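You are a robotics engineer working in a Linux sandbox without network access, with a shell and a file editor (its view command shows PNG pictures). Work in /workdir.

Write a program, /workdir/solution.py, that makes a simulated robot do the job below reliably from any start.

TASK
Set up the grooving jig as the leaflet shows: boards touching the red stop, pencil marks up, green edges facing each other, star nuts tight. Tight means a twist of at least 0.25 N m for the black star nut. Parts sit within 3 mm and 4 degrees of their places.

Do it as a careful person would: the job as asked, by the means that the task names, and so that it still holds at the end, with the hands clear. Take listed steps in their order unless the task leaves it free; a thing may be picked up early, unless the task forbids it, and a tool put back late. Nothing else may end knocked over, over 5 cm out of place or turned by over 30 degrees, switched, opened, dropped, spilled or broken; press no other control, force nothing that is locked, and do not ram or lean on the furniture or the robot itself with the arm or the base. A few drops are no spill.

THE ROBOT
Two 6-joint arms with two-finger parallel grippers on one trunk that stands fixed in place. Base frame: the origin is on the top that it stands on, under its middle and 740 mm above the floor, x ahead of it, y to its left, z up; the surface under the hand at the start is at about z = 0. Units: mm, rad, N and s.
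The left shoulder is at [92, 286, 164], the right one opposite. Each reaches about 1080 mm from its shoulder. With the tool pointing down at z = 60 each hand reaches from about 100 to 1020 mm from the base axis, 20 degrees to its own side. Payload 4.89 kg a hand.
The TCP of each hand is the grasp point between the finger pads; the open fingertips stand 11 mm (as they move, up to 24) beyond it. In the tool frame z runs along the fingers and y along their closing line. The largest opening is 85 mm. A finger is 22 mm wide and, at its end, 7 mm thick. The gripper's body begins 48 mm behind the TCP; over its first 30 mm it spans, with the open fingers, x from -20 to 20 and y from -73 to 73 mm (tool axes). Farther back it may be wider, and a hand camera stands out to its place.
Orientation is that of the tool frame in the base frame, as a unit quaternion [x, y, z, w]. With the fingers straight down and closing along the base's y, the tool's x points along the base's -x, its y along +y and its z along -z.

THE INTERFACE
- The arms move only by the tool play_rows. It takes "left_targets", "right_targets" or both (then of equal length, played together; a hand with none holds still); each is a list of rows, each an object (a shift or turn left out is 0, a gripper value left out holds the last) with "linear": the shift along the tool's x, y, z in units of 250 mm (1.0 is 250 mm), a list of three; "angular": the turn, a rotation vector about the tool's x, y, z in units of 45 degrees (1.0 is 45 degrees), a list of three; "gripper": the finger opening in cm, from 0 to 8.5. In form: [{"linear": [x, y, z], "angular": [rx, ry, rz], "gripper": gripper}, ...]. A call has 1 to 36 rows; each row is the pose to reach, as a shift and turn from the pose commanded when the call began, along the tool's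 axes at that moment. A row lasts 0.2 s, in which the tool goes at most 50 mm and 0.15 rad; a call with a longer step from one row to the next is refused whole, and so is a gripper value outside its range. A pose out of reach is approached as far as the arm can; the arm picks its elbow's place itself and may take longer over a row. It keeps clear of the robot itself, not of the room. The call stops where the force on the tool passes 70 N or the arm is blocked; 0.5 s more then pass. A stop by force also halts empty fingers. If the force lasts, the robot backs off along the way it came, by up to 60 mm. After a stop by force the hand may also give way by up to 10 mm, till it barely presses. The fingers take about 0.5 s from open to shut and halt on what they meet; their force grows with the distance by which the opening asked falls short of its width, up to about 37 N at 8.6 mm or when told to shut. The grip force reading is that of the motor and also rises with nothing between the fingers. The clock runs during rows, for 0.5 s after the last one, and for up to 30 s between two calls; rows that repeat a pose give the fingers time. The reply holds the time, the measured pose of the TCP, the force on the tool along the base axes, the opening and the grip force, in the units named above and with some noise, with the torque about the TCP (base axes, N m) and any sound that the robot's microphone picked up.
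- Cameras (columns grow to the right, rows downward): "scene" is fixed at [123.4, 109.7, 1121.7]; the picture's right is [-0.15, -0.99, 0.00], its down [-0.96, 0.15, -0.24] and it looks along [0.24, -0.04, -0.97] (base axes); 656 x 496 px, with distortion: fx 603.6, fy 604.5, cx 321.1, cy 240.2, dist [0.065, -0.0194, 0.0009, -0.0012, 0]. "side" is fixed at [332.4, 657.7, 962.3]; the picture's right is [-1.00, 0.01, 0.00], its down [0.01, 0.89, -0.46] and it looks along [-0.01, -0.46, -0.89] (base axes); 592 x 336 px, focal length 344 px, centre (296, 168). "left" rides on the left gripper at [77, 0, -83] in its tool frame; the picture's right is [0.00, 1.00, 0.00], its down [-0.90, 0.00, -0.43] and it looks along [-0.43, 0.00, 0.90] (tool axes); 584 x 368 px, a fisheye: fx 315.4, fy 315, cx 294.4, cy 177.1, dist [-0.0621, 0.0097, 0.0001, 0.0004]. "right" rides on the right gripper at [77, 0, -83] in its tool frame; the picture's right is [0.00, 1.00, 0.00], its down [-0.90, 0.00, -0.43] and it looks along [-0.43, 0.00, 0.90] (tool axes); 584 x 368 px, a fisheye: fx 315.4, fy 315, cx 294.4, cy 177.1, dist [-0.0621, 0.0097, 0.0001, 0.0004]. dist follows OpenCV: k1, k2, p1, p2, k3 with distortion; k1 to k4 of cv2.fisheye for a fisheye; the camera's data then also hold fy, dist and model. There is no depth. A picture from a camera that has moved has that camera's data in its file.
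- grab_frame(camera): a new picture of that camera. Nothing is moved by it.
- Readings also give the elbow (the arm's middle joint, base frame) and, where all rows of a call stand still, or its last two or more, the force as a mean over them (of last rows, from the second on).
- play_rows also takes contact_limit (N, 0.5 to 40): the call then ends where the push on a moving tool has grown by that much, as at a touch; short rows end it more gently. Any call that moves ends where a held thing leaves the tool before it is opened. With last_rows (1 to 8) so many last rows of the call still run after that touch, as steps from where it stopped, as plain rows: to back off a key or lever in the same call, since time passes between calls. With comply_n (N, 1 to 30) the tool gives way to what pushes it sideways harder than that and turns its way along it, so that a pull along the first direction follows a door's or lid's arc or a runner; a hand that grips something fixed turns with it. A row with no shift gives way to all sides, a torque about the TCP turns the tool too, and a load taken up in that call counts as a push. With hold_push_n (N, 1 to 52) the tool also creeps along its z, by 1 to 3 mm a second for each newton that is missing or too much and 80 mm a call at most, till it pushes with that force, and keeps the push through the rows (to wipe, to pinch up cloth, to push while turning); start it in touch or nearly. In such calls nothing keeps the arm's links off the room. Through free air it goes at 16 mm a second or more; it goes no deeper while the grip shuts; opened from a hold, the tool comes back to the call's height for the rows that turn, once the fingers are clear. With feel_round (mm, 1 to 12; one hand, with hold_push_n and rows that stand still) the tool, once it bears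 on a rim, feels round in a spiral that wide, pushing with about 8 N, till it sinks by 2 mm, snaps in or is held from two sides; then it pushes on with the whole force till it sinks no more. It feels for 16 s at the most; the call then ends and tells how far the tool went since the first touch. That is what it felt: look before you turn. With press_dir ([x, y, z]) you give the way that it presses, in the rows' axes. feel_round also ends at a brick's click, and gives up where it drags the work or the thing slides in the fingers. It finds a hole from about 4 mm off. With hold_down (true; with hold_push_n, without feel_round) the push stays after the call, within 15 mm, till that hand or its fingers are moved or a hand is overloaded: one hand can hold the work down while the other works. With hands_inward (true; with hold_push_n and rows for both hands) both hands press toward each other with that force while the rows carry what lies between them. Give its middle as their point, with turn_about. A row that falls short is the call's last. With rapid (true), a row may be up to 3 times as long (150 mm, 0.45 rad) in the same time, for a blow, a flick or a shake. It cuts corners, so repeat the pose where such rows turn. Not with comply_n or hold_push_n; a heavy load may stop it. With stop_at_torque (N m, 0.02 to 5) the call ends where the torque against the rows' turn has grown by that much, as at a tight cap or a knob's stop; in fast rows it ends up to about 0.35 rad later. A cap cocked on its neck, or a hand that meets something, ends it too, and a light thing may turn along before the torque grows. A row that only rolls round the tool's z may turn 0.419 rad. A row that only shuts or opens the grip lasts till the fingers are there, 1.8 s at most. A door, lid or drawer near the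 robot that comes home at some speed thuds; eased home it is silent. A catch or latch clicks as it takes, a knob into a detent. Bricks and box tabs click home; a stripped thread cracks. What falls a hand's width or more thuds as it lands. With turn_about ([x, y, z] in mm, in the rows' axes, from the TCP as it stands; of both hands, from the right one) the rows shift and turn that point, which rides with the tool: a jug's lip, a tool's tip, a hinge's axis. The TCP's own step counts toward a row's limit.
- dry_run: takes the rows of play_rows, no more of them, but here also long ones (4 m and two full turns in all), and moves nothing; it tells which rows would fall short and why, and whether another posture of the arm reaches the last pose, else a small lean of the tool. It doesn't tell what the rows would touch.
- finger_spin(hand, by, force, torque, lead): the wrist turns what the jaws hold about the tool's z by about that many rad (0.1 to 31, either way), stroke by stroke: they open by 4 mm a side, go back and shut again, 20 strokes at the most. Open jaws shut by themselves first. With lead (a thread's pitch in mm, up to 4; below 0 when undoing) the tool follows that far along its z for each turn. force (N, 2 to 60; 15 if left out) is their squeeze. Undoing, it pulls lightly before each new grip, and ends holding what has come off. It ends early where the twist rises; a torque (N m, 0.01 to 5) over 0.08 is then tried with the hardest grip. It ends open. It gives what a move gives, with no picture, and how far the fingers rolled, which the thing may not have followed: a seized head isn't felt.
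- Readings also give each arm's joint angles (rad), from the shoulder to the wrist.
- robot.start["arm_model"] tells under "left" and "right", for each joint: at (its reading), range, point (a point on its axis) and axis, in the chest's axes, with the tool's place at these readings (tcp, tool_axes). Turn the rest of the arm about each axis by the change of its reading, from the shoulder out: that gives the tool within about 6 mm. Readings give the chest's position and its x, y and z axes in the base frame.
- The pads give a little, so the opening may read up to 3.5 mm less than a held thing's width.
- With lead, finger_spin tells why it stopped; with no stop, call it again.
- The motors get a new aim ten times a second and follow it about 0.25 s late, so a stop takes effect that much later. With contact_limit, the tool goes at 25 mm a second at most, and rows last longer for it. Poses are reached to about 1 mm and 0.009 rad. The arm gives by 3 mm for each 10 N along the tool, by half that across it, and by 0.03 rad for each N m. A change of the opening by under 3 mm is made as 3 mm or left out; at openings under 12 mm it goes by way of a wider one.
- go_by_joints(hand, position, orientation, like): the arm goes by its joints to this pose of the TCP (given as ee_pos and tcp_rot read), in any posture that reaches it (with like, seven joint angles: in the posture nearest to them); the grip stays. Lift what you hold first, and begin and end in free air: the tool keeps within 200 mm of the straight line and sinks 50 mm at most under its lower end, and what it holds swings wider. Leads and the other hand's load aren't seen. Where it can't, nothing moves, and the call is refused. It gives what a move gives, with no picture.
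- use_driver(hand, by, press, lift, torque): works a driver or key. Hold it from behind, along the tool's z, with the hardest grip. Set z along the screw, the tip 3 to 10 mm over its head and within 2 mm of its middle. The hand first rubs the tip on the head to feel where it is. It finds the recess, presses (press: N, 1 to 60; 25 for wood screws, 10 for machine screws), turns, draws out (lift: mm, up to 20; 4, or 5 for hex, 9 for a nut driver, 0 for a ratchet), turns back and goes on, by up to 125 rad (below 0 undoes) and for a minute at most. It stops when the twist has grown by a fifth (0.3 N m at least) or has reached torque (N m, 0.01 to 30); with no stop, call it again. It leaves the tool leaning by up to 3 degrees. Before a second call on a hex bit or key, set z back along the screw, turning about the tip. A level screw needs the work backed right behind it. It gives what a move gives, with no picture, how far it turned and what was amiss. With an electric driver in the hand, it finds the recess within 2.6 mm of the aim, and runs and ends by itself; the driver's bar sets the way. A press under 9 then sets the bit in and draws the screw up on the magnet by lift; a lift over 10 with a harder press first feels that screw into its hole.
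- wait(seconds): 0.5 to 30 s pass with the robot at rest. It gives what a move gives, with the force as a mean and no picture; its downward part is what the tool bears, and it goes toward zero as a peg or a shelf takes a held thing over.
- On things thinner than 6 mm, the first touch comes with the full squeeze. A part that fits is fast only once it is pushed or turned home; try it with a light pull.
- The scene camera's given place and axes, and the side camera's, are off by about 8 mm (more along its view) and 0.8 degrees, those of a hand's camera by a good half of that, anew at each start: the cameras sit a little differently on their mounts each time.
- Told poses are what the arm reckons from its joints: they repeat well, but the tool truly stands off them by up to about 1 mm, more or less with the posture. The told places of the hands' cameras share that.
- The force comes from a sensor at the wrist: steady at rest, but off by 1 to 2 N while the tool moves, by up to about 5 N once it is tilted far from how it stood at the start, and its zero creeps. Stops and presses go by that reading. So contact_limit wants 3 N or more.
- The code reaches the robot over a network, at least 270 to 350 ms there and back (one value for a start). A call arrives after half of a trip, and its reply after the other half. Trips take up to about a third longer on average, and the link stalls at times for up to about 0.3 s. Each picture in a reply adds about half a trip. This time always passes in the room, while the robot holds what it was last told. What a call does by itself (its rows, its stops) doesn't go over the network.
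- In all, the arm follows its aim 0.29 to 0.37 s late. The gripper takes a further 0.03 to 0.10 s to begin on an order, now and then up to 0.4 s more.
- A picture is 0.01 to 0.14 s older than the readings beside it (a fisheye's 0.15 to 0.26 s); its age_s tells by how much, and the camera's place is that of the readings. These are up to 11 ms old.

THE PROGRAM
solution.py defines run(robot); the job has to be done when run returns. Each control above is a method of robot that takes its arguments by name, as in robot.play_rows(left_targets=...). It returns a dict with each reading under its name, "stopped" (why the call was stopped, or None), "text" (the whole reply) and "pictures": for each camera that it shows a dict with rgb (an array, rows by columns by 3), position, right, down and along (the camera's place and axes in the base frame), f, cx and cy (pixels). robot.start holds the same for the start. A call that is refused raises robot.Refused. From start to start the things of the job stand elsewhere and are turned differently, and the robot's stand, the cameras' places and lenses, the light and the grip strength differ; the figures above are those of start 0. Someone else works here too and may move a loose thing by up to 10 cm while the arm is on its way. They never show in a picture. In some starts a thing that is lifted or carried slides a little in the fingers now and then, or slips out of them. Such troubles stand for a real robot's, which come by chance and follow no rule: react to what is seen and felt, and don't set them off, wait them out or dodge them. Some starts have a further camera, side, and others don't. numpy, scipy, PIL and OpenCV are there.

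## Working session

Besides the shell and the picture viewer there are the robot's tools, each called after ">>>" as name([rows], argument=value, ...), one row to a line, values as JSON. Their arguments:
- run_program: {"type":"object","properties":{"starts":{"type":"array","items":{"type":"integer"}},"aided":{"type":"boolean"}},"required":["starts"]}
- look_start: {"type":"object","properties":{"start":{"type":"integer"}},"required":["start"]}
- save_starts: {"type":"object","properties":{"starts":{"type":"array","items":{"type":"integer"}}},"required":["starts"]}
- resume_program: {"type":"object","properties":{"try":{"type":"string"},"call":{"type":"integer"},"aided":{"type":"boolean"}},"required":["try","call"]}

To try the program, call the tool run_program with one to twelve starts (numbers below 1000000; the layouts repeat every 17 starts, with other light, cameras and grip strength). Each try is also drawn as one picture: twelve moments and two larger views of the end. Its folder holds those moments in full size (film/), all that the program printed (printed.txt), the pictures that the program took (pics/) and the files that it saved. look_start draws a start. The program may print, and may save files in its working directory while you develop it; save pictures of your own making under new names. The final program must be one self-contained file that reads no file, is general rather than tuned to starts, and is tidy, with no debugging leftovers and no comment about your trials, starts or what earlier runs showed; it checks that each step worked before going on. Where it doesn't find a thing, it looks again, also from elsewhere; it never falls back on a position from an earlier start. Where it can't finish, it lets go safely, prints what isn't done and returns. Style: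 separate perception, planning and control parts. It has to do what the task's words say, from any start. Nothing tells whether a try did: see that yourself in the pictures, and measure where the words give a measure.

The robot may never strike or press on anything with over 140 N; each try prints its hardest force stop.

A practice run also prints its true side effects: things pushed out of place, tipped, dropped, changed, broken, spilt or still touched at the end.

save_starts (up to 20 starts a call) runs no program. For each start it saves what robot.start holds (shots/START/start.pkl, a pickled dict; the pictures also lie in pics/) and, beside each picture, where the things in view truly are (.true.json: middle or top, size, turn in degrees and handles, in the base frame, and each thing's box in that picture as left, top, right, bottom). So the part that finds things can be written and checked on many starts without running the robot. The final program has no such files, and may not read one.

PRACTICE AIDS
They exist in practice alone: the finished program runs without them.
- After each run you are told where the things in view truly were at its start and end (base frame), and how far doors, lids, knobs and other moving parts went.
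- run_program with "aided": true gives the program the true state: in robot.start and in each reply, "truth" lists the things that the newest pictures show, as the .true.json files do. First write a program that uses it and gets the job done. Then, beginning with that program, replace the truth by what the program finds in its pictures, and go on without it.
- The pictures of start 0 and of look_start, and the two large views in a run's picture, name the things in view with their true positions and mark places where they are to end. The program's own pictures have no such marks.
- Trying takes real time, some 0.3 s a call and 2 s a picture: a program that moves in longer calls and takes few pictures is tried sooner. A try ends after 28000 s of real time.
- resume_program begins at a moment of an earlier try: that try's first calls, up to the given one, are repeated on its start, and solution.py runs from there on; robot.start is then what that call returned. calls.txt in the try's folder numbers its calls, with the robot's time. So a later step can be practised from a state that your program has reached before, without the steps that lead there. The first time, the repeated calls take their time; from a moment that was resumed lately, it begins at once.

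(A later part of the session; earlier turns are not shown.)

```bash
cd /workdir && cat src/e_job.py
```

```text
# ---------------------------------------------------------------------------- going about and looking

class Scout:
    """Takes the hands about without collisions, and keeps the scene up to date from their pictures."""

    OVERVIEWS = [((330, 470), (420, 150)), ((260, 420), (340, 90), (470, 300)), ((400, 540), (280, 260), (480, 60))]
    CALIBRATION_VIEWS = [((30, 0, 230), 0, -CAMERA_LEAN), ((-30, 0, 140), 0, 0), ((0, -30, 165), 1, 0), ((0, 20, 95), 1, 0),
                         ((0, 30, 165), -1, 0), ((0, -20, 95), -1, 0)]
    HEIGHTS = {BOARD: (16, 36, 56), STRIP: (16, 36, 56), RAIL: (12, 32, 52), HARDWARE_BOARD: (9,),
               NUT: (18, 36, 54), WASHER: (19, 3, 35, 47)}    # at which a kind is looked for, the usual one first

    def __init__(self, robot):
        self.rig, self.scene = Rig(robot), Scene()
        self.hands = self.rig.hands
        self.planner = Planner(self.scene, {side: hand.arm for side, hand in self.hands.items()})
        self.overviews = itertools.cycle(self.OVERVIEWS)
        self.oriented, self.facing, self.lost_at, self.vacant = False, 0.0, None, []

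    def go(self, hand, goal, gap=None):
        grip = hand.grip
        load = grip.part.kind.solids(inverse(grip.hold)) if grip else ()
        space = self.planner.space(hand.side, max(hand.gap, gap or 0), grip and grip.part, load,
                                   self.rig.arm_balls([OTHER_SIDE[hand.side]]))
        way = space.route(hand.aim, goal)
        if way is None:
            raise Setback("there is no free way for the arm")
        hand.move(*way, gap=gap)

    def park(self, hand):
        if length((hand.pose - PARKED[hand.side])[:3, 3]) > 10:
            self.go(hand, PARKED[hand.side], FULL_GAP)

    def travel(self, hand, goal, gap=None):
        self.park(self.hands[OTHER_SIDE[hand.side]])
        self.planner.working = hand.side
        self.go(hand, goal, gap)

    def views(self, side, poses):
        """Pictures from those of the poses that this arm can get to."""
        pictures, space = [], self.planner.space(side, FULL_GAP)
        for pose in poses:
            if space.clearance([pose])[0] > 10:
                self.travel(self.hands[side], pose, FULL_GAP)
                pictures.append(self.hands[side].look())
        return pictures

    def look_at(self, point, height, count):
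        return self.views(*self.planner.viewpoints(point, height, count, self.facing))

    def overview(self):
        """Pictures of the whole table, from other places than the last time."""
        spots, pictures = next(self.overviews), []
        for side in (self.planner.working, OTHER_SIDE[self.planner.working]):
            sign = 1 if side == "left" else -1
            own = self.views(side, [tool_pose((x, sign * y, 370), 0, -CAMERA_LEAN) for x, y in spots])
            if not self.hands[side].lens.calibrated:
                learn_table_tint(own)
            pictures += own
        return pictures

    def get_bearings(self):
        """Finds the jig and the leaflet, calibrates both cameras on the jig, and finds the loose parts."""
        for hand in self.hands.values():
            if hand.pose[2, 3] < 360:
                hand.move(shifted(hand.aim, (-60, 0, 50)))
        for hand in self.hands.values():
            self.park(hand)
        pictures = self.overview()
        jig = find_jig(pictures)
        leaflet = None if jig is None else find_leaflet(pictures, jig)
        if leaflet is None:
            raise Setback("the jig and its leaflet are not to be seen")
        self.scene.jig, self.scene.leaflet, fits = jig, leaflet, []
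        poses = [tool_pose(jig[:3, 3] * (1, 1, 0) + offset, turn * np.pi / 2, pitch) for offset, turn, pitch in self.CALIBRATION_VIEWS]
        for side in (self.planner.working, OTHER_SIDE[self.planner.working]):
            close = self.views(side, poses)
            fit, share = calibrate(close, jig) if len(close) > 2 else (jig, 0.0)
            if share < 0.5:
                raise Setback("the jig does not show clearly")
            fits.append(fit)
            pictures += close
        self.scene.jig = level(*np.mean([fit[:3, 3] for fit in fits], 0), yaw_of(sum(fits)))
        self.take_stock(pictures)
        self.oriented = True

    def note_parts(self, kind, pictures, heights, region):
        for height in heights:
            if self.scene.missing(kind) > 0:
                count = 1 if kind is HARDWARE_BOARD else 10 if kind.discs else 4
                poses = find_parts(kind, pictures, count, height, **region)
                self.scene.add(kind, [pose for pose in poses if all(length((pose - gone)[:3, 3]) > 6 for gone in self.vacant)])

    def take_stock(self, pictures):
        """Notes the loose parts anew; one that doesn't show now is taken to be where it was, till a close look tells."""
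        before = {kind: [part.pose for part in self.scene.loose(kind)] for kind in self.HEIGHTS}
        self.scene.parts = self.scene.placed
        for kind, heights in self.HEIGHTS.items():
            self.note_parts(kind, pictures, heights[:1], WORK_AREA)
            self.scene.add(kind, before[kind])
            self.note_parts(kind, pictures, heights[1:], WORK_AREA)

    def look_round(self):
        """Takes stock from other sides than before, closely where a part was lost."""
        self.facing = wrap(self.facing + 0.55, np.pi / 2)
        close = [] if self.lost_at is None else self.look_at(self.lost_at * (1, 1, 0), 210, 3)
        self.take_stock(close + self.overview())

    def search(self, kind):
        """Looks over the table bit by bit, outward from where a part was last lost."""
        start = self.scene.jig[:3, 3] if self.lost_at is None else self.lost_at
        spots = np.mgrid[140:561:140, -550:551:220, 0:1].reshape(3, -1).T.astype(float)
        for spot in sorted(spots, key=lambda spot: length(spot - start)):
            self.note_parts(kind, self.look_at(spot, 150, 2), self.HEIGHTS[kind], {"centre": spot[:2], "half": (200, 200)})
            if self.scene.loose(kind):
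                return
        self.vacant = []
        raise Setback(f"no {kind.name} is to be found")

    def lose(self, part):
        """Forgets where the part is; returns the setback to raise."""
        self.scene.parts.remove(part)
        self.scene.vacate(part)
        self.lost_at = part.middle
        return Setback(f"the {part.kind.name} is not where it was")

    def examine(self, part):
        pictures = self.look_at(part.middle, 80 if part.kind.discs else 140, 2)
        pose = measure_lying(part.kind, pictures, part.pose) if pictures else None
        if pose is None:
            self.vacant.append(part.pose)
            raise self.lose(part)
        part.pose = pose

    def jig_in(self, picture, held=None):
        """The jig's pose as this picture shows it."""
        return fit_jig(picture, self.scene.jig, self.scene.placed + ([held] if held else []))

    def inspect(self, slots):
        """Measures the flat parts in these slots from above; returns the picture and those parts that don't show."""
        jig, middle = self.scene.jig, self.scene.jig[:3, 3] * (1, 1, 0)
        yaw = wrap(yaw_of(jig) + np.pi / 2, np.pi)
        poses = [tool_pose(middle + 20 * heading(way) + 205 * UP, way, -CAMERA_LEAN - 0.12) for way in (yaw, yaw + np.pi)]
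        options = (self.views(side, [pose]) for pose in poses for side in self.planner.sides_for(middle))
        pictures = next(filter(None, options), None) or self.look_at(middle, 200, 1)
        if not pictures:
            raise Setback("there is no view of the jig")
        seen, unseen = self.jig_in(pictures[0]) @ inverse(jig), []
        for slot in slots:
            guess = self.scene.expected(slot)
            above = [other for other in self.scene.parts if other.pose[2, 3] > guess[2, 3] + 7]
            pose = measure_placed(slot.kind, pictures[0], seen @ guess, above)
            if pose is None:
                unseen.append(slot.part)
            else:
                slot.part.pose = inverse(seen) @ pose
        return pictures[0], unseen


# ---------------------------------------------------------------------------- taking, putting and pushing

class Worker(Scout):
    """The robot's manual skills."""

    def take(self, grip):
        hand, part, kind = self.hands[grip.side], grip.part, grip.part.kind
        self.travel(hand, shifted(grip.tool_at(part.pose), lift_for(kind) * UP), grip.opening)
        for height in (28, None):
            pose = measure_again(kind, hand.look(), part.pose)
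            if pose is None:
                raise self.lose(part)
            part.pose = pose
            if height:
                hand.move(shifted(grip.tool_at(pose), height * UP))
        goal, deeper = grip.tool_at(part.pose), (PINCH_START + kind.thickness) * is_pinch(kind, grip.hold)
        touched = hand.feel(shifted(goal, -2 * deeper * UP), step=2 if deeper else 4)
        if hand.pose[2, 3] < goal[2, 3] + 2.5:
            if touched or deeper:
                hand.rise(0.3 + tip_reach(kind.width) - tip_reach(grip.opening) if touched else deeper)
            hand.set_gap(kind.width - 10)
            hand.grip = grip
        if not hand.holds:
            hand.grip = None
            hand.set_gap(grip.opening)
            self.planner.failed_grips.append(goal)
            raise Setback(f"the fingers did not get hold of the {kind.name}")
        grip.hold = inverse(part.pose) @ hand.pose
        hand.rise(lift_for(kind))
        self.measure_hold(hand)
        return hand

    @staticmethod
    def measure_hold(hand):
        """Finds how the part sits in the fingers now; returns the picture."""
        grip, picture = hand.grip, hand.look()
        pose = measure_held(grip.part.kind, picture, picture.tool @ inverse(grip.hold)) if hand.holds else None
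        if pose is None:
            raise Setback(f"the {grip.part.kind.name} has slipped")
        grip.part.pose, grip.hold = pose, inverse(pose) @ picture.tool
        return picture

    def carry_over(self, hand, place, least):
        """Carries the held part to at least this high over the place; tells how high it is."""
        kind = hand.grip.part.kind
        height = max(least, lift_for(kind) - kind.underside(place))
        self.travel(hand, shifted(hand.grip.tool_at(place), height * UP))
        return height

    def let_go(self, hand, pose, gap):
        part, hand.grip = hand.grip.part, None
        hand.set_gap(gap)
        part.pose = pose
        hand.rise(lift_for(part.kind))

    def set_down(self, hand, place):
        grip = hand.grip
        height = self.carry_over(hand, place, 40)
        with contextlib.suppress(Setback):
            self.measure_hold(hand)
        goal = grip.tool_at(place)
        if not hand.holds or not self.planner.reaches(hand.side, shifted(goal, 4 * UP), grip.part.kind.width + RELEASE, grip.part):
            raise Setback(f"the {grip.part.kind.name} has slipped")
        hand.move(shifted(goal, height * UP), shifted(goal, 30 * UP))
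        hand.feel(shifted(goal, -3 * UP))
        self.let_go(hand, place, grip.opening)

    def line_up(self, hand, place, height, tolerance):
        """Holds the part `height` over a place in the jig's frame; returns the tool's pose with the part in that place."""
        grip, kind = hand.grip, hand.grip.part.kind
        ends = [(sign * (kind.hole_offset or kind.length / 4), 0, 0) for sign in (-1, 1)]
        above = self.carry_over(hand, self.scene.jig @ place, height + 18)
        for _ in range(4):
            seen = self.jig_in(self.measure_hold(hand), grip.part) @ place
            if kind.discs:
                self.hold_true(grip)
            miss = carry(grip.part.pose, ends) - carry(shifted(seen, height * UP), ends)
            if length(miss[:, :2]).max() < tolerance and abs(miss[:, 2]).max() < 1.5:
                return shifted(hand.aim, (grip.tool_at(seen) - hand.pose)[2, 3] * UP)
            goal = grip.tool_at(seen)
            if not self.planner.reaches(hand.side, shifted(goal, 5 * UP), kind.width + RELEASE, grip.part):
                raise Setback(f"the {kind.name} can't be fitted as it is held")
            hand.move(*[shifted(goal, stop * UP) for stop in sorted({above, height}, reverse=True)])
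            above = height
        return goal

    @staticmethod
    def hold_true(grip):
        """Leaves out what little a round part seems to lean. A nut has to sit on the wrist's axis to be spun."""
        part = grip.part
        tool, middle, leans = grip.tool_at(part.pose), part.middle, slant_of(grip.hold) > np.radians(4)
        if part.kind is NUT and (leans or length(carry(inverse(tool), middle)[:2]) > 1.6):
            raise Setback("the star nut sits askew in the fingers")
        if not leans:
            pose = leant(part.pose, -tool[:3, 2])
            part.pose = shifted(pose, middle - carry(pose, part.kind.middle))
            grip.hold = inverse(part.pose) @ tool

    def lay(self, hand, place):
        goal = self.line_up(hand, place, 40, 0.7)
        hand.move(shifted(goal, 20 * UP))
        hand.feel(shifted(goal, -2 * UP))
        if hand.pose[2, 3] > goal[2, 3] + 4:
            raise Setback("something is in the way of the board")

    def slip_over_studs(self, hand, place):
        height = STUD_HEIGHT + 3 - hand.grip.part.kind.underside(place)
        for _ in range(3):
            goal = self.line_up(hand, place, height, 0.45)
            hand.feel(shifted(goal, (height - 7) * UP), step=2)
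            if hand.pose[2, 3] > goal[2, 3] + height - 4.5:
                hand.feel_for_hole(8)
            hand.feel(shifted(hand.aim, (goal[2, 3] - 1 - hand.aim[2, 3]) * UP))
            if hand.holds and hand.pose[2, 3] < goal[2, 3] + 2.5:
                return
            hand.rise(goal[2, 3] + height + 10 - hand.aim[2, 3])
        raise Setback(f"the {hand.grip.part.kind.name} does not go over the studs")

    def fingers_to(self, spot, gap, may_lean=True):
        """Brings the fingertips over a spot in the jig's frame; returns the hand, and its pose with them at the spot."""
        plan = self.planner.fingertips_at(self.scene.jig @ spot, gap, may_lean)
        if plan is None:
            raise Setback("the fingers have no room")
        hand, pose = self.hands[plan[0]], plan[1]
        self.travel(hand, shifted(pose, 62 * UP), gap)
        return hand, self.jig_in(hand.look()) @ inverse(self.scene.jig) @ pose

    def push(self, start, travel, gap, force):
        """Sets the fingertips down at `start`, in the jig's frame, and pushes along its x; tells whether the force was met."""
        hand, pose = self.fingers_to(start, gap)
        way = (self.scene.jig @ start)[:3, 0]
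        hand.move(shifted(pose, 18 * UP))
        if hand.feel(pose):
            raise Setback("the fingers met something")
        resisted = hand.feel(shifted(pose, travel * way), force, 2)
        hand.move(shifted(hand.aim, -4 * way), shifted(hand.aim, 62 * UP - 4 * way))
        return resisted

    def press(self, spot):
        """Presses down on a spot in the jig's frame; tells how far above it the fingers were stopped."""
        hand, pose = self.fingers_to(shifted(spot, 24 * UP), 0)
        hand.move(pose)
        hand.feel(shifted(pose, -32 * UP), 12)
        height = (hand.pose - pose)[2, 3] + 24
        hand.rise(70)
        return height

    def drag(self, part, side, pose, shift):
        """Sets the shut fingers on top of a part and draws it along."""
        hand = self.hands[side]
        self.travel(hand, shifted(pose, 62 * UP), 0)
        hand.move(shifted(pose, 12 * UP))
        if not hand.feel(shifted(pose, -12 * UP)):
            raise self.lose(part)
        hand.wipe(shift, 8)
        part.pose = shifted(part.pose, shift)
        hand.rise(62)

    def clear_hands(self):
        """Gets the hands up and empty again after a setback."""
        for hand in self.hands.values():
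            if hand.grip and not hand.holds:
                part, hand.grip = hand.grip.part, None
                part.pose = hand.pose
                self.lose(part)
            if hand.pose[2, 3] < 130:
                hand.rise(130 - hand.pose[2, 3])
            if hand.grip:
                place = self.planner.resting_place(hand.grip)
                if place is None:
                    self.release(hand)
                else:
                    self.set_down(hand, place)

    def release(self, hand):
        """Lowers what the hand holds till it rests on something, and lets go."""
        part = hand.grip.part
        hand.feel(shifted(hand.aim, -hand.aim[2, 3] * UP))
        self.let_go(hand, hand.pose @ inverse(hand.grip.hold), hand.grip.opening)
        self.lose(part)


# ======================================================================================
# The job
# ======================================================================================

TIGHTENING_TORQUE = 0.4
PATIENCE = 9


class Job:
    """The leaflet's steps, each checked before the next."""

    def __init__(self, robot):
        self.worker = Worker(robot)
        self.scene, self.planner = self.worker.scene, self.worker.planner
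        self.step, self.faults = "finding the jig and the parts", ["the last check"]

    def do(self):
        """Works through the steps; after a setback it tidies up and goes on from the first one that isn't done."""
        setbacks = Counter()
        while setbacks[self.step] < PATIENCE:
            try:
                if setbacks:
                    self.recover()
                self.work()
                break
            except Setback as setback:
                print(f"{self.step}: {setback}")
                setbacks[self.step] += 1
        self.withdraw()
        undone = [self.scene.name_of(slot) for slot in self.scene.slots if not slot.checked] + self.faults
        print("Not done: " + ", ".join(undone) if undone else "The jig is set up.")

    def work(self):
        fitters = {BOARD: self.lay_board, STRIP: self.fit_strip, RAIL: self.fit_rail, WASHER: self.fit_washer, NUT: self.fit_nut}
        if not self.worker.oriented:
            self.worker.get_bearings()
        for slot in self.scene.slots:
            if not slot.checked:
                self.step = self.scene.name_of(slot)
                fitters[slot.kind](slot)
                slot.checked = True
        self.step = "the last check"
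        self.faults = list(self.board_faults())

    def recover(self):
        self.worker.clear_hands()
        if self.worker.oriented:
            self.worker.look_round()

    def withdraw(self):
        with contextlib.suppress(Setback):
            self.worker.clear_hands()
        for hand in self.worker.hands.values():
            with contextlib.suppress(Setback):
                if hand.grip:
                    self.worker.release(hand)
                self.worker.park(hand)

    # ------------------------------------------------------------------------ fetching

    def fetch(self, slot, pose):
        """Takes a part for the slot in a grip that suits `pose`, in the jig's frame.

        Returns the hand and that pose, turned as suits the grip; or None once the slot is found filled."""
        places = [self.scene.jig @ pose @ level(yaw=turn) for turn in slot.turns]
        for _ in range(8):
            if slot.part:
                return None
            if not self.scene.loose(slot.kind):
                self.worker.search(slot.kind)
            part = self.planner.handiest(self.scene.loose(slot.kind), places)
            self.worker.examine(part)
            if self.scene.adopt(part):
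                continue
            plan = self.planner.transfer(part, places)
            if plan:
                return self.worker.take(plan[0]), inverse(self.scene.jig) @ plan[1]
            plan = self.planner.regrip(part, places)
            if plan:
                self.worker.set_down(self.worker.take(plan[0]), plan[1])
                continue
            self.planner.failed_grips.clear()
            plan = self.planner.drag(part)
            if plan is None:
                raise Setback(f"the fingers can't get at the {part.kind.name}")
            self.worker.drag(part, *plan)
        raise Setback(f"the {slot.kind.name} does not come to lie well")

    def fill(self, slot, release, put):
        """Fetches a part, has `put` bring it to the pose `release` in the jig's frame, and lets it go there."""
        fetched = self.fetch(slot, release)
        if fetched:
            hand, place = fetched
            put(hand, place)
            self.scene.occupy(slot, hand.grip.part)
            fall = (slot.pose - place)[2, 3] * UP
            self.worker.let_go(hand, self.scene.jig @ shifted(place, fall), slot.kind.width + RELEASE)

    def see_to(self, slots):
        """Checks from above that the flat parts in these slots lie there; those under others can't have left."""
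        unseen = self.worker.inspect(slots)[1]
        for slot in slots:
            if slot.kind is BOARD and any(rail.part for rail in self.scene.slots_of(RAIL)):
                continue
            if slot.part in unseen:
                raise self.worker.lose(slot.part)
            if not self.scene.fits(slot.part, slot):
                self.scene.vacate(slot.part)
                raise Setback(f"a {slot.kind.name} lies beside its place")

    def seat(self, slot):
        """Checks a strip or a rail; where it seems to hang on a stud, presses it down and feels whether it lies flat."""
        self.see_to([slot])
        off = inverse(self.scene.jig @ slot.pose) @ slot.part.pose
        for end in (level(x=sign * 0.55 * slot.kind.hole_offset) for sign in (-1, 1)):
            if (off @ end)[2, 3] > 2 and self.worker.press(slot.pose @ end) > 1.5:
                raise Setback("it does not lie flat")
        slot.part.pose = self.scene.jig @ slot.pose

    # ------------------------------------------------------------------------ the steps

    def lay_board(self, slot):
        """Lays a board a little off its place, where the fingers have room; if they have none, lets it go above it."""
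        boards = self.scene.slots_of(BOARD)
        fenced = self.scene.slots_of(STRIP)[boards.index(slot)].part is not None
        crowded = any(other.part and abs(self.scene.misfit(other.part, other)[0][1]) < 4 for other in boards)
        offset = (-8.5, (0.7 if fenced else 6.5) * np.sign(slot.pose[1, 3]), (GRIP_DEPTH + 2) * (fenced or crowded))
        self.fill(slot, shifted(slot.pose, offset), self.worker.lay)
        self.see_to([other for other in boards if other.part])

    def square_boards(self):
        """Pushes the boards together, clear of the strips' places, and up to the stop."""
        for slack in (0.8, 0.8, 0.8, 1.5, 1.5):
            self.see_to(self.scene.slots_of(BOARD))
            pushes = self.planner.squaring_pushes(slack)
            if not pushes:
                return
            for slot, start, travel, gap in pushes:
                self.worker.push(start, travel, gap, 8)
                self.scene.note_push(slot, start)
        raise Setback("the boards do not lie together at the stop")

    def fit_strip(self, slot):
        """A strip is let go above its place, as the boards leave no room for the inner finger."""
        if not slot.part:
            self.square_boards()
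        self.fill(slot, shifted(slot.pose, (GRIP_DEPTH + 2) * UP), self.worker.slip_over_studs)
        self.seat(slot)

    def fit_rail(self, slot):
        self.fill(slot, slot.pose, self.worker.slip_over_studs)
        self.seat(slot)

    def fit_washer(self, slot):
        self.fill(slot, shifted(slot.pose, 5 * UP), self.worker.slip_over_studs)
        self.see_on_stud(slot)

    def see_on_stud(self, slot):
        """Checks that a washer or nut sits on its stud; tells how far above its place it is."""
        part = slot.part
        pictures = self.worker.look_at(part.middle, 80, 2)
        pose = measure_on_stud(part.kind, pictures, self.scene.jig @ slot.pose) if pictures else None
        if pose is None:
            raise self.worker.lose(part)
        part.pose = pose
        if not self.scene.fits(part, slot):
            self.scene.vacate(part)
            raise Setback("it lies beside its stud")
        return (pose - self.scene.jig @ slot.pose)[2, 3]

    def fit_nut(self, slot):
        if not any(other.part for other in self.scene.slots_of(NUT)):
            self.square_boards()
        fetched = self.fetch(slot, slot.pose)
        if fetched:
            hand, place = fetched
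            goal = self.worker.line_up(hand, place, 11, 0.45)
            if not hand.feel(shifted(goal, 2 * UP), step=2) or not hand.holds:
                raise Setback("the nut did not meet the stud")
            self.scene.occupy(slot, hand.grip.part)
            slot.part.pose, hand.grip = self.scene.jig @ place, None
        else:
            hand = self.fingers_round(slot)
        tight = self.screw_down(hand)
        hand.rise(50, 58)
        if self.see_on_stud(slot) > 3.5:
            self.unscrew(slot)
            raise Setback("the nut did not run down the thread")
        if not tight:
            raise Setback("the nut is not tight")

    def fingers_round(self, slot):
        """Brings the open fingers round the nut that sits on this stud."""
        top = slot.pose[2, 3] + max(self.see_on_stud(slot), 0)
        hand, pose = self.worker.fingers_to(level(*slot.pose[:2, 3], top - 13 - tip_reach(NUT.width) + tip_reach(58)), 58, False)
        hand.move(shifted(pose, 20 * UP))
        if hand.feel(pose):
            raise Setback("the fingers met something")
        return hand

    @staticmethod
    def screw_down(hand):
        """Spins the nut till a fresh grip finds it tight."""
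        turned = 0.0
        for _ in range(7):
            rolled, tight = hand.spin(31, TIGHTENING_TORQUE)
            turned += rolled
            if tight and rolled < 1 or turned > 55:
                return tight
        return False

    def unscrew(self, slot):
        hand, part = self.fingers_round(slot), slot.part
        for _ in range(3):
            if abs(hand.gap - NUT.width) > 5:
                hand.spin(-31, 2 * TIGHTENING_TORQUE)
        if abs(hand.gap - NUT.width) < 5:
            self.scene.vacate(part)
            hand.grip = Grip(hand.side, part, next(straight_holds(NUT)), 58)

    def board_faults(self):
        """Yields what is amiss with the boards in the finished jig."""
        picture, unseen = self.worker.inspect(self.scene.slots_of(BOARD))
        for slot in self.scene.slots_of(BOARD):
            if slot.part in unseen or length(self.scene.misfit(slot.part, slot)[0][:2]) > 2.5:
                yield f"{self.scene.name_of(slot)} at the stop"
            elif not pencil_marks_show(picture, slot.part.pose):
                yield f"{self.scene.name_of(slot)} with its pencil marks up"


def run(robot):
    Job(robot).do()
```

```bash
cd /workdir && cat src/c_plan.py
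```

```text
# ======================================================================================
# Planning
# ======================================================================================

class ArmModel:
    """Closed-form kinematics of one arm, elbow up, for a batch of tool poses."""

    BALLS_OF_FOOT, BALLS_TO_ELBOW = 2, 22
    MOST_LEAN_BACK, MOST_BEND = np.radians(53), np.radians(160.5)    # near these the arm meets the robot's body

    def __init__(self, model, chest):
        points, axes = np.array(model["point"]) + chest, np.array(model["axis"])
        across = axes[1]

        def in_plane(link):
            return length(link - across * (link @ across))

        self.base = points[0]
        self.sense = axes[0][2]
        self.shoulder_side, self.elbow_side, self.wrist_side = (points[[1, 3, 5]] - self.base) @ across
        self.upper, self.fore = in_plane(points[3] - points[1]), in_plane(points[4] - points[3])
        self.wrist = abs((points[6] - points[5]) @ axes[5])
        self.hand = abs((np.array(model["tcp"]) + chest - points[5]) @ axes[6])
        self.limits = np.array(model["range"])[[0, 1, 3, 4, 5, 6]]
        self.limits[1, 0], self.limits[2, 1] = -self.MOST_LEAN_BACK, self.MOST_BEND

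    def bearing(self, poses):
        """The direction of the arm's plane."""
        centre = poses[..., :3, 3] - self.hand * poses[..., :3, 2] - self.base
        sine = np.clip(self.wrist_side / length(centre[..., :2]), -1, 1)
        return np.arctan2(centre[..., 1], centre[..., 0]) - np.arcsin(sine)

    def solve(self, poses):
        """Joint angles, the joints' places, and how far (rad) the nearest joint is from its limit."""
        along = poses[:, :3, 2]
        centre = poses[:, :3, 3] - self.hand * along
        bearing = self.bearing(poses)
        out, across = heading(bearing), heading(bearing + np.pi / 2)
        link = unit(np.cross(along, across))
        reach = centre - self.wrist * link - self.base
        ahead, above = (reach * out).sum(1), reach[:, 2]
        cosine = (ahead ** 2 + above ** 2 - self.upper ** 2 - self.fore ** 2) / (2 * self.upper * self.fore)
        bend = np.arccos(np.clip(cosine, -1, 1))
        lean = np.arctan2(ahead, above) - np.arctan2(self.fore * np.sin(bend), self.upper + self.fore * np.cos(bend))
        roll = np.arctan2((np.cross(-link, poses[:, :3, 0]) * along).sum(1), -(link * poses[:, :3, 0]).sum(1))
        joints = np.stack([self.sense * bearing, lean, bend,
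                           lean + bend + np.arctan2(link[:, 2], (link * out).sum(1)),
                           np.pi / 2 - self.sense * np.arcsin(np.clip((along * across).sum(1), -1, 1)),
                           self.sense * roll], 1)
        room = np.minimum(joints - self.limits[:, 0], self.limits[:, 1] - joints).min(1)
        room = np.minimum(room, (length((centre - self.base)[:, :2]) - abs(self.wrist_side) - 20) / 100)
        room = np.minimum(room, bend - 0.25)
        shoulder = self.base + self.shoulder_side * across
        upper = self.upper * (np.sin(lean)[:, None] * out + np.cos(lean)[:, None] * UP)
        places = {"shoulder": shoulder, "upper end": shoulder + upper,
                  "elbow": self.base + upper + self.elbow_side * across,
                  "fore end": self.base + ahead[:, None] * out + above[:, None] * UP + self.elbow_side * across,
                  "wrist": centre - self.wrist * link, "centre": centre, "flange": centre + 100 * along,
                  "across": across, "link": link, "along": along}
        return joints, places, room

    def balls(self, poses):
        """The arm without its gripper as balls (x, y, z, radius), from its foot to its flange."""
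        at = self.solve(poses)[1]
        base = np.broadcast_to(self.base, at["centre"].shape)
        outward = np.sign(self.shoulder_side) * at["across"]
        chain = [(base * (1, 1, 0), base * (1, 1, 0.5), 2, 78), (base + 15 * UP, at["shoulder"] + 15 * outward, 4, 66),
                 (at["shoulder"], at["upper end"], 9, 60), (at["upper end"] + 15 * outward, at["elbow"], 3, 66),
                 (at["elbow"], at["fore end"], 8, 48), (at["fore end"] - 15 * outward, at["wrist"], 4, 48),
                 (at["wrist"] - 15 * at["link"], at["centre"], 3, 48),
                 (at["centre"] - 15 * at["along"], at["flange"], 3, 46)]
        balls = []
        for start, end, count, radius in chain:
            middles = start[:, None] + np.linspace(0, 1, count)[:, None] * (end - start)[:, None]
            balls.append(np.concatenate([middles, np.full((len(poses), count, 1), radius)], 2))
        return np.concatenate(balls, 1)

    def split(self, pose):
        """A tool pose as position, lean, and a yaw that never takes the wrist through its stop."""
        lean = turn_between(-UP, pose[:3, 2])
        yaw = yaw_of(rigid(turn=-lean) @ pose @ FINGERS_DOWN)
        bearing = self.bearing(pose)
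        return np.r_[pose[:3, 3], lean, bearing + wrap(yaw - bearing)]

    @staticmethod
    def join(state):
        return rigid(state[:3], state[3:6]) @ level(yaw=state[6]) @ FINGERS_DOWN

    def rows_through(self, poses, shift, turn):
        """Poses along straight legs between the given ones, in steps that ease in and out."""
        rows = []
        for start, end in zip(map(self.split, poses), map(self.split, poses[1:])):
            change = end - start
            rolls_only = length(change[:3]) < 0.5 and length(change[3:6]) < 0.005
            swing = abs(change[6]) / (2.7 if rolls_only else 1) + length(change[3:6])
            count = int(np.ceil(max(length(change[:3]) / shift, swing / turn, 1)))
            weights = np.r_[0.5, np.ones(count - 1), 0.5] if count > 1 else np.ones(1)
            rows += [self.join(start + part * change) for part in np.cumsum(weights) / weights.sum()]
        return rows


class Boxes:
    """A set of boxes, made from (frame, blocks in that frame) pairs."""

    def __init__(self, groups):
        groups = [(frame, np.reshape(blocks, (-1, 2, 3))) for frame, blocks in groups]
        self.middles = np.concatenate([carry(frame, blocks.mean(1)) for frame, blocks in groups])
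        self.axes = np.concatenate([np.tile(frame[:3, :3], (len(blocks), 1, 1)) for frame, blocks in groups])
        self.halves = np.concatenate([(blocks[:, 1] - blocks[:, 0]) / 2 for _, blocks in groups])

    def gap_to_balls(self, balls):
        """The least distance to each set of balls."""
        local = np.einsum("bij,nkbi->nkbj", self.axes, balls[:, :, None, :3] - self.middles, optimize=True)
        return (length(np.maximum(abs(local) - self.halves, 0)) - balls[:, :, None, 3]).min((1, 2))

    def gap_to_boxes(self, poses, others):
        """A lower bound on the distance to other boxes, with this set carried to each of the poses."""
        axes = poses[:, None, :3, :3] @ self.axes
        offsets = others.middles - (self.middles @ poses[:, :3, :3].swapaxes(1, 2) + poses[:, None, :3, 3])[:, :, None]
        overlap = abs(np.einsum("nkij,bil->nkbjl", axes, others.axes, optimize=True))
        own = abs(offsets @ axes) - self.halves[:, None] - (overlap * others.halves[:, None]).sum(4)
        theirs = (abs(np.einsum("nkbi,bil->nkbl", offsets, others.axes, optimize=True)) - others.halves
                  - (overlap * self.halves[:, None, :, None]).sum(3))
        return np.maximum(own.max(3), theirs.max(3)).min((1, 2))


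@dataclass(eq=False)
class Part:
    kind: Kind
    pose: np.ndarray
    placed: bool = False

    @property
    def middle(self):
        return carry(self.pose, self.kind.middle)


@dataclass(eq=False)
class Slot:
    """A place in the jig, in the jig's frame; the part fits as well at each of the `turns`."""
    kind: Kind
    pose: np.ndarray
    turns: tuple = (0.0,)
    part: Part = None
    checked: bool = False


def leaflet_slots():
    """The places of the parts, in the order in which the leaflet fills them."""
    any_way, stack = tuple(np.arange(12) * np.pi / 6), BOARD.thickness + RAIL.thickness
    return ([Slot(BOARD, level(STOP_FACE - BOARD.length / 2, sign * BOARD.width / 2, BOARD.thickness)) for sign in (1, -1)]
            + [Slot(STRIP, level(0, sign * STUD_Y, STRIP.thickness), (0.0, np.pi)) for sign in (1, -1)]
            + [Slot(RAIL, level(sign * STUD_X, 0, stack, -sign * np.pi / 2)) for sign in (1, -1)]
            + [Slot(WASHER, level(*stud[:2], stack + WASHER.thickness), any_way) for stud in STUDS]
            + [Slot(NUT, level(*stud[:2], stack + WASHER.thickness + NUT.thickness), any_way) for stud in STUDS])


class Scene:
    """What is known to be on the table."""

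    TABLE = ((-2000, -2000, -100), (2000, 2000, 0))
    MAST = [((-150, -52, 0), (75, 52, 150)), ((-60, -45, 0), (45, 45, 1100))]
    UNSEEN = [((100, -800, 0), (900, 800, 70)), ((560, -450, 0), (900, 450, 270))]
    JIG_BLOCKS = [((-JIG_HALF[0], -JIG_HALF[1], -JIG_TOP), (*JIG_HALF, 0)),
                  ((STOP_FACE, -STOP_HALF, 0), (STOP_BACK, STOP_HALF, STOP_HEIGHT))]
    STUD_BLOCKS = [(stud - (STUD_RADIUS, STUD_RADIUS, 0), stud + (STUD_RADIUS, STUD_RADIUS, STUD_HEIGHT)) for stud in STUDS]

    def __init__(self):
        self.jig = self.leaflet = None
        self.parts, self.slots = [], leaflet_slots()

    @property
    def placed(self):
        return [part for part in self.parts if part.placed]

    def loose(self, kind):
        return [part for part in self.parts if part.kind is kind and not part.placed]

    def slots_of(self, kind):
        return [slot for slot in self.slots if slot.kind is kind]

    def missing(self, kind):
        """How many parts of this kind are still to be found."""
        wanted = sum(slot.part is None for slot in self.slots_of(kind)) if self.slots_of(kind) else 1
        return wanted - len(self.loose(kind))

    def add(self, kind, poses):
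        """Notes parts at these poses, as far as they are new and wanted."""
        for part in (Part(kind, pose) for pose in poses):
            known = [other for other in self.parts if other.kind is kind or other.kind is NUT and kind is WASHER]
            if self.missing(kind) > 0 and all(length(other.middle - part.middle) > 0.7 * other.kind.width for other in known):
                self.parts.append(part)

    def occupy(self, slot, part):
        slot.part, part.placed = part, True

    def vacate(self, part):
        part.placed = False
        for slot in self.slots:
            if slot.part is part:
                slot.part, slot.checked = None, False

    def name_of(self, slot):
        return f"{slot.kind.name} {self.slots_of(slot.kind).index(slot) + 1}"

    def misfit(self, part, slot):
        """By what shift and what angle the part is off the slot."""
        off = inverse(self.jig @ slot.pose) @ part.pose
        turn = 0.0 if part.kind.discs else min(abs(wrap(yaw_of(off) - turn)) for turn in slot.turns)
        return off[:3, 3], np.hypot(turn, tilt_of(off))

    def expected(self, slot):
        """Where to look for the slot's part: a board where it last lay, a part on studs in its very place."""
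        off = inverse(self.jig @ slot.pose) @ slot.part.pose
        if slot.kind is BOARD:
            return self.jig @ slot.pose @ level(*off[:2, 3], 0, yaw_of(off))
        return self.jig @ slot.pose

    def fits(self, part, slot):
        """Whether the part lies in the slot, or so that pushing, pressing or screwing will get it there."""
        shift, turn = self.misfit(part, slot)
        if part.kind is BOARD:
            return -115 < shift[0] < 2 and -4 < shift[1] * np.sign(slot.pose[1, 3]) < 15 and abs(shift[2]) < 3 and turn < 0.06
        sinks = part.kind.underside(inverse(self.jig) @ part.pose) < STUD_HEIGHT + (2 if part.kind is NUT else -1)
        return length(shift[:2]) < 3.5 and shift[2] > -3 and sinks and turn < (0.3 if part.kind.discs else 0.15)

    def adopt(self, part):
        """Counts a loose part as placed if it lies in an empty slot."""
        for slot in self.slots_of(part.kind):
            if slot.part is None and self.fits(part, slot):
                self.occupy(slot, part)
                break
        return part.placed

    def note_push(self, slot, start):
        """Moves the slot's board to where a push along the x of `start` has brought it."""
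        lies = inverse(self.jig) @ slot.part.pose
        axis = int(abs(start[1, 0]) > 0.5)
        lies[axis, 3] = slot.pose[axis, 3] - 10 * (slot.pose[0, 3] - lies[0, 3] > 22)
        slot.part.pose = self.jig @ (level(*lies[:3, 3]) if axis else lies)

    def things(self, without=None):
        """All that stands on the table, as (frame, boxes in that frame) pairs."""
        groups = [(np.eye(4), self.MAST)]
        if self.leaflet is None:
            return groups + [(np.eye(4), self.UNSEEN)]
        half = LEAFLET_WIDTH / 2 + 5
        groups += [(self.jig, self.JIG_BLOCKS + self.STUD_BLOCKS),
                   (self.leaflet @ rigid(turn=(0, -LEAFLET_SLOPE, 0)), ((0, -half, -200), (LEAFLET_LENGTH, half, 3)))]
        return groups + [group for part in self.parts if part is not without for group in part.kind.solids(part.pose)]

    def obstacles(self, without=None):
        return Boxes([(np.eye(4), self.TABLE)] + self.things(without))


class Space:
    """The room that one arm has, with its fingers at some opening and perhaps a load in them."""

    MARGIN = 12.0
    SHYNESS = np.r_[8, 8, 12, 16, 29, 29, np.full(16, 16)]    # how far the robot keeps its hand off the balls of its own arm

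    def __init__(self, arm, obstacles, other_arm, gap, load=()):
        self.arm, self.obstacles, self.other_arm = arm, obstacles, other_arm
        self.body = Boxes([(np.eye(4), hand_blocks(gap)), (np.eye(4), CAMERA_BLOCK), *load])

    def clearance(self, poses):
        """The least distance to anything at each of these tool poses; below zero also out of reach."""
        poses = np.asarray(poses)
        balls = self.arm.balls(poses)
        near = np.concatenate([balls[:, :self.arm.BALLS_TO_ELBOW], np.tile(self.other_arm, (len(poses), 1, 1))], 1)
        near[..., :3] = (near[..., :3] - poses[:, None, :3, 3]) @ poses[:, :3, :3]
        near[..., 3] += np.resize(self.SHYNESS, near.shape[1])
        between = length(balls[:, :, None, :3] - self.other_arm[:, :3]) - balls[:, :, None, 3] - self.other_arm[:, 3]
        gaps = [self.body.gap_to_boxes(poses, self.obstacles), self.body.gap_to_balls(near), between.min((1, 2)) - 15,
                self.obstacles.gap_to_balls(balls[:, self.arm.BALLS_OF_FOOT:]) - 5]
        return np.where(self.arm.solve(poses)[2] > 0.04, np.min(gaps, 0), -1e3)

    def along(self, poses):
        return self.clearance(self.arm.rows_through(poses, 15, 0.08)).min()

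    def route(self, start, goal):
        """Poses through which the tool gets clear from start to goal, or None."""
        ends = self.clearance([start, goal])
        if ends[1] < 0:
            return None
        needed = min(self.MARGIN, ends.min() - 1)
        for stops in self.detours(self.arm.split(start), self.arm.split(goal)):
< truncated lines 290-291 >
...needed:
                return way
        return None

    @staticmethod
    def detours(start, goal):
        """Sets of stops on the way, the plainest first: none, then level at some height, then at random."""
        yield []
        for lift in (0, 50):
            above = [np.r_[end[:2], max(start[2], goal[2]) + lift, end[3:]] for end in (start, goal)]
            yield [stop for stop, end in zip(above, (start, goal)) if stop[2] > end[2] + 1]
        chance, cost = np.random.default_rng(0), np.array([1, 1, 2, 300, 300, 300, 150])
        for count, spread in ((1, 1.0), (2, 1.0), (2, 2.0)):
            options = start + np.sort(chance.uniform(0, 1, (120, count, 1)), 1) * (goal - start)
            options += spread * chance.normal(0, (90, 90, 0, 0, 0, 0, 0.6), options.shape)
            options[..., 2] = max(start[2], goal[2]) + spread * abs(chance.normal(0, 40, options.shape[:2]))
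            yield from sorted(options, key=lambda stops: length(np.diff([start, *stops, goal], axis=0) * cost).sum())


PARKED = {"left": tool_pose((300, 720, 400), 0.8), "right": tool_pose((300, -720, 400), -0.8)}
OTHER_SIDE = {"left": "right", "right": "left"}
GRIP_DEPTH, PINCH_START, RELEASE, MOST_SLANT = 9.5, 1.5, 4.5, np.radians(56)
WORK_AREA = {"centre": (340, 0), "half": (400, 650)}


def lift_for(kind):
    """How high a part is lifted: over all that lies about, and a long part higher, as it may swing."""
    return 72 + 0.09 * kind.length


@dataclass
class Grip:
    """A way to hold a part: `hold` is the tool's pose in the part's frame."""
    side: str
    part: Part
    hold: np.ndarray
    opening: float

    def tool_at(self, part_pose):
        return part_pose @ self.hold


def is_pinch(kind, hold):
    """Whether the fingertips are to feel their way down to what a washer lies on, and take it from there."""
    return kind is WASHER and hold[2, 3] > tip_reach(kind.width)


def hold_with_tips_at(kind, tips):
    return tips @ rigid((0, 0, -tip_reach(kind.width)))


def flat_holds(kind, plain):
    """Holds across a flat part, handiest first; `plain` ones are upright and near its middle."""
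    offsets = np.arange(0, 46 if plain else kind.length / 2 - 14, 15)
    leans = (0,) if plain else np.radians((0, 15, -15, 30, -30))
    options = itertools.product(np.r_[offsets, -offsets[1:]], leans, (GRIP_DEPTH, GRIP_DEPTH - 2), (0, np.pi))
    for offset, lean, depth, yaw in sorted(options, key=lambda one: abs(one[0]) + 120 * abs(one[1]) - 20 * one[2]):
        yield hold_with_tips_at(kind, tool_pose((offset, 0, 8 * abs(np.sin(lean)) - depth), yaw, lean))


def straight_holds(kind):
    """Holds along a round part's axis. A nut is best taken between its lobes; a washer that lies flat, by the very tips."""
    yaws = np.radians(np.add.outer((0, 30, 15, 45), np.arange(0, 360, 60))).ravel()
    for depth, yaw in itertools.product((13, 10) if kind is NUT else (4.5, -PINCH_START), yaws):
        yield hold_with_tips_at(kind, tool_pose((0, 0, -depth), yaw))


def fitting_holds(kind):
    """The holds in which a part can be fitted to the jig."""
    return list(straight_holds(kind) if kind.discs else flat_holds(kind, True))


def righting_holds(part):
    """Holds on a nut's rim with the fingers level, those first that lie nearest to its axis."""
    axis = part.pose[:3, 2]
    yaws = np.arange(12) * np.pi / 6 if abs(axis[2]) > 0.97 else np.arctan2(axis[1], axis[0]) + np.array([0, np.pi])
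    holds = []
    for yaw, pitch in itertools.product(yaws, np.radians((0, 12, -12, 24, -24, 35, -35, 45, -45, 55, -55))):
        for aside, beyond in ((0, 6.5), (4, 5), (-4, 5), (7, 3), (-7, 3)):
            tips = tool_pose(part.middle, yaw, pitch) @ rigid((aside, 0, beyond))
            holds.append(hold_with_tips_at(part.kind, inverse(part.pose) @ tips))
    return sorted(holds, key=lambda hold: round(slant_of(hold) / 0.1))


def resting_poses(grip):
    """Ways in which the held part can lie at the origin, as lists: upright first, then a nut on its side and on its rim."""
    kind = grip.part.kind
    square = level(yaw=-np.arctan2(-grip.hold[0, 1], grip.hold[1, 1]))
    for tilt in np.radians((0, 49, 86) if kind is NUT else (0,)):
        poses = [rigid(turn=(0, sign * tilt, 0)) @ square for sign in ((1, -1) if tilt else (1,))]
        poses = [shifted(pose, -kind.underside(pose) * UP) for pose in poses if slant_of(grip.tool_at(pose)) < MOST_SLANT]
        yield [level(yaw=turn * np.pi / 4) @ pose for pose in poses for turn in range(8)]


class Planner:
    """Chooses arms, viewpoints, grips and places to put things down; one arm works while the other is parked."""

    def __init__(self, scene, arms):
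        self.scene, self.arms = scene, arms
        self.parked = {side: arm.balls(PARKED[side][None])[0] for side, arm in arms.items()}
        self.working, self.failed_grips, self.chance = "right", [], np.random.default_rng(0)

    def space(self, side, gap, without=None, load=(), other_arm=None):
        other_arm = self.parked[OTHER_SIDE[side]] if other_arm is None else other_arm
        return Space(self.arms[side], self.scene.obstacles(without), other_arm, gap, load)

    def sides_for(self, point):
        """The arms, the handier one first."""
        def awkwardness(side):
            return abs(length((point - self.arms[side].base)[:2]) - 450) - 120 * (side == self.working)

        return sorted(self.arms, key=awkwardness)

    def viewpoints(self, point, height, count, facing=0.0):
        """An arm, and up to `count` poses about `height` over the point from which its camera sees it from different sides."""
        yaws = facing + np.radians((0, 90, -90, 45, -45, 135, -135, 180))
        for extra, back, pitch in ((0, 0, 0), (30, 60, 0), (30, -80, -0.45), (120, 0, -0.2), (120, 110, 0.15), (120, -150, -0.6)):
            poses = np.array([tool_pose(point + (height + extra) * UP - back * heading(yaw), yaw, pitch) for yaw in yaws])
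            for side in self.sides_for(point):
                free = np.flatnonzero(self.space(side, FULL_GAP).clearance(poses) > Space.MARGIN + 3)
                if len(free) >= count:
                    others = sorted(free[1:], key=lambda k: abs(abs(wrap(yaws[k] - yaws[free[0]])) - 1.6))
                    return side, list(poses[[free[0], *others][:count]])
        return self.working, []

    def reachable(self, space, poses, lift):
        """Yields the indices of the tool poses that can be come down to from `lift` above."""
        for index, pose in enumerate(poses):
            column = np.array([shifted(pose, height * UP) for height in (0, 20, 45, lift)])
            if space.arm.solve(column)[2].min() > 0.08 and all(space.clearance(part).min() > 1.2 for part in (column[:1], column[1:])):
                yield index

    def reaches(self, side, pose, gap, part=None, lift=72):
        return bool(list(self.reachable(self.space(side, gap, part), [pose], lift)))

    def has_failed(self, tool):
        return any(length((tool - failed)[:3, 3]) < 6 and abs(tool[:3, 1] @ failed[:3, 1]) > 0.98 for failed in self.failed_grips)

    def grips(self, part, holds):
        """Yields the grips by which the part can be taken, in the order of the holds."""
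        kind, sides = part.kind, self.sides_for(part.middle)
        spaces = {side: self.space(side, kind.width + 6, part) for side in sides}
        for hold, side in itertools.product(holds, sides):
            tool = part.pose @ hold
            if slant_of(tool) < MOST_SLANT and not self.has_failed(tool) and list(self.reachable(spaces[side], [tool], lift_for(kind))):
                spares = () if is_pinch(kind, hold) else (18, 12)
                spare = next((spare for spare in spares if self.reaches(side, tool, kind.width + spare, part)), 6)
                yield Grip(side, part, hold, kind.width + spare)

    def landings(self, grip, places):
        """Yields those of the places where the grip can put the part down."""
        space = self.space(grip.side, grip.part.kind.width + RELEASE, grip.part)
        for index in self.reachable(space, (grip.tool_at(place) for place in places), lift_for(grip.part.kind)):
            yield places[index]

    def transfer(self, part, places):
        """A grip that takes the part straight to one of the places, and that place; or None."""
        for grip in itertools.islice(self.grips(part, fitting_holds(part.kind)), 60):
            if part.kind is NUT and not self.can_spin(grip.side, grip.tool_at(places[0]), part):
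                continue
            start = self.arms[grip.side].split(grip.tool_at(part.pose))[6]
            handiest = sorted(places, key=lambda place: abs(self.arms[grip.side].split(grip.tool_at(place))[6] - start / 2))
            for place in self.landings(grip, handiest):
                return grip, place
        return None

    def handiest(self, parts, places):
        """The part to take next: one that lies on top, that can go straight to its place, and that is near."""
        parts = sorted(parts, key=lambda part: length(part.middle - places[0][:3, 3]) - 100 * (part.middle[2] > 24))
        return next((part for plan in (self.transfer, self.regrip) for part in parts if plan(part, places)), parts[0])

    def squaring_pushes(self, slack):
        """(slot, start, travel, fingers' gap) of the pushes that the boards need, sideways first, in the jig's frame."""
        from_afar, sideways, lengthways = [], [], []
        for slot, fence in zip(self.scene.slots_of(BOARD), self.scene.slots_of(STRIP)):
            lies, sign = inverse(self.scene.jig) @ slot.part.pose, np.sign(slot.pose[1, 3])
            edge = (sign * carry(lies, [(x * STRIP.length / 2, sign * BOARD.width / 2, 0) for x in (-1, 1)])[:, 1]).max()
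            if edge > BOARD.width + slack and fence.part is None:
                sideways.append((slot, level(0, sign * (edge + 16), 4, -sign * np.pi / 2), edge + 5 - BOARD.width, 66))
            short = (slot.pose - lies)[0, 3]
            if short > 22:
                from_afar.append((slot, level(*carry(lies, (-BOARD.length / 2 - 19, 0, 0))[:2], 4), short, 0))
            elif short > slack:
                lengthways.append((slot, level(lies[0, 3] - BOARD.length / 2 - 19, slot.pose[1, 3], 4), short + 11, 0))
        return from_afar or sideways + lengthways

    def fingertips_at(self, spot, gap, may_lean):
        """An arm, and its pose with the fingertips at the spot and closing along its y, as upright as can be; or None."""
        axes = [(0, 1, 0), (0, -1, 0)] + ([(1, 0, 0), (-1, 0, 0)] if gap == 0 else [])
        leans = [np.zeros(3)] + [angle * np.array(axis) for angle in (0.2, 0.35, 0.5) for axis in axes if may_lean]
        for lean, side, yaw in itertools.product(leans, self.sides_for(spot[:3, 3]), (0, np.pi)):
            pose = spot @ rigid(10 * np.sin(length(lean)) * UP, lean) @ tool_pose(tip_reach(gap) * UP, yaw)
            if self.reaches(side, pose, gap):
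                return side, pose
        return None

    def can_spin(self, side, tool, part):
        """Whether this arm has room to turn its wrist at the tool's pose, or as much as the other has."""
        poses = [tool @ level(yaw=turn * np.pi / 8) for turn in range(16)]
        room = {one: (self.space(one, 58, part).clearance(poses) > 3).sum() for one in self.arms}
        return room[side] >= room[OTHER_SIDE[side]]

    def free_places(self, part, poses):
        """The poses, moved to where the part lies well clear of all else and within easy reach; the best first."""
        spots = np.mgrid[220:541:32, -544:545:32, 0:1].reshape(3, -1).T
        feet = np.array([arm.base * (1, 1, 0) for arm in self.arms.values()])
        spots = spots[length(spots[:, None] - feet).min(1) > 275]
        others = Boxes(self.scene.things(part) + [(level(*foot), ((-85, -85, 0), (85, 85, 100))) for foot in feet]
                       + [(np.eye(4), ((0, y, 0), (900, y + 10, 100))) for y in (-650, 640)])
        options = []
        for pose in poses:
            places = np.array([shifted(pose, spot) for spot in spots])
            room = Boxes([(np.eye(4), part.kind.block)]).gap_to_boxes(places, others)
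            cost = length(spots[:, :2] - part.middle[:2]) - 6 * np.minimum(room, 70)
            options += [(cost[k], places[k]) for k in np.argsort(cost)[:16] if room[k] > 20]
        return [place for _, place in sorted(options, key=lambda option: option[0])]

    def resting_place(self, grip):
        """A free place on the table for the held part, as upright as the grip allows; or None."""
        for poses in resting_poses(grip):
            for place in self.landings(grip, self.free_places(grip.part, poses)):
                return place
        return None

    def regrip(self, part, places):
        """A grip, and a place on the table from where the part is better to take than it is now; or None."""
        holds = righting_holds(part) if part.kind is NUT else fitting_holds(WASHER) if part.kind is WASHER else flat_holds(part.kind, False)
        grips = list(itertools.islice(self.grips(part, holds), 40))
        for rank in range(3 if part.kind is NUT else 1):
            for grip in grips:
                poses = list(resting_poses(grip))[rank]
                if poses and (rank == 0 or tilt_of(poses[0]) < tilt_of(part.pose) - 0.3):
                    for place in itertools.islice(self.landings(grip, self.free_places(part, poses)), 8):
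                        with lying_at(part, place):
                            if rank or self.transfer(part, places):
                                return grip, place
        return None

    def drag(self, part):
        """For a part that the fingers can't get round: an arm, its pose on top of the part, and a shift to a freer spot."""
        kind, others = part.kind, Boxes(self.scene.things(part))
        body = Boxes(kind.solids(shifted(part.pose, 3 * UP)))
        upside_down = rigid(turn=(np.pi, 0, 0)) @ part.pose
        top = np.r_[part.middle[:2], -kind.underside(upside_down)] if kind.discs else part.pose[:3, 3]
        holds = righting_holds(part)[::3] if kind is NUT else fitting_holds(kind)[::3]
        for distance, way in itertools.product((25, 50, 90), heading(self.chance.permutation(12) * np.pi / 6)):
            path = np.array([rigid(step * way) for step in np.arange(5, distance + 1, 5)])
            if body.gap_to_boxes(path, others).min() > 0:
                with lying_at(part, path[-1] @ part.pose):
                    helps = next(self.grips(part, holds), None)
                plan = helps and self.fingertips_at(level(*top + 3 * UP, yaw_of(part.pose)), 0, True)
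                if plan and self.reaches(plan[0], path[-1] @ plan[1], 0, part):
                    return *plan, distance * way
        return None


@contextlib.contextmanager
def lying_at(part, pose):
    """Lets plans be made as if the part lay at this pose."""
    now, part.pose = part.pose, pose
    try:
        yield
    finally:
        part.pose = now
```

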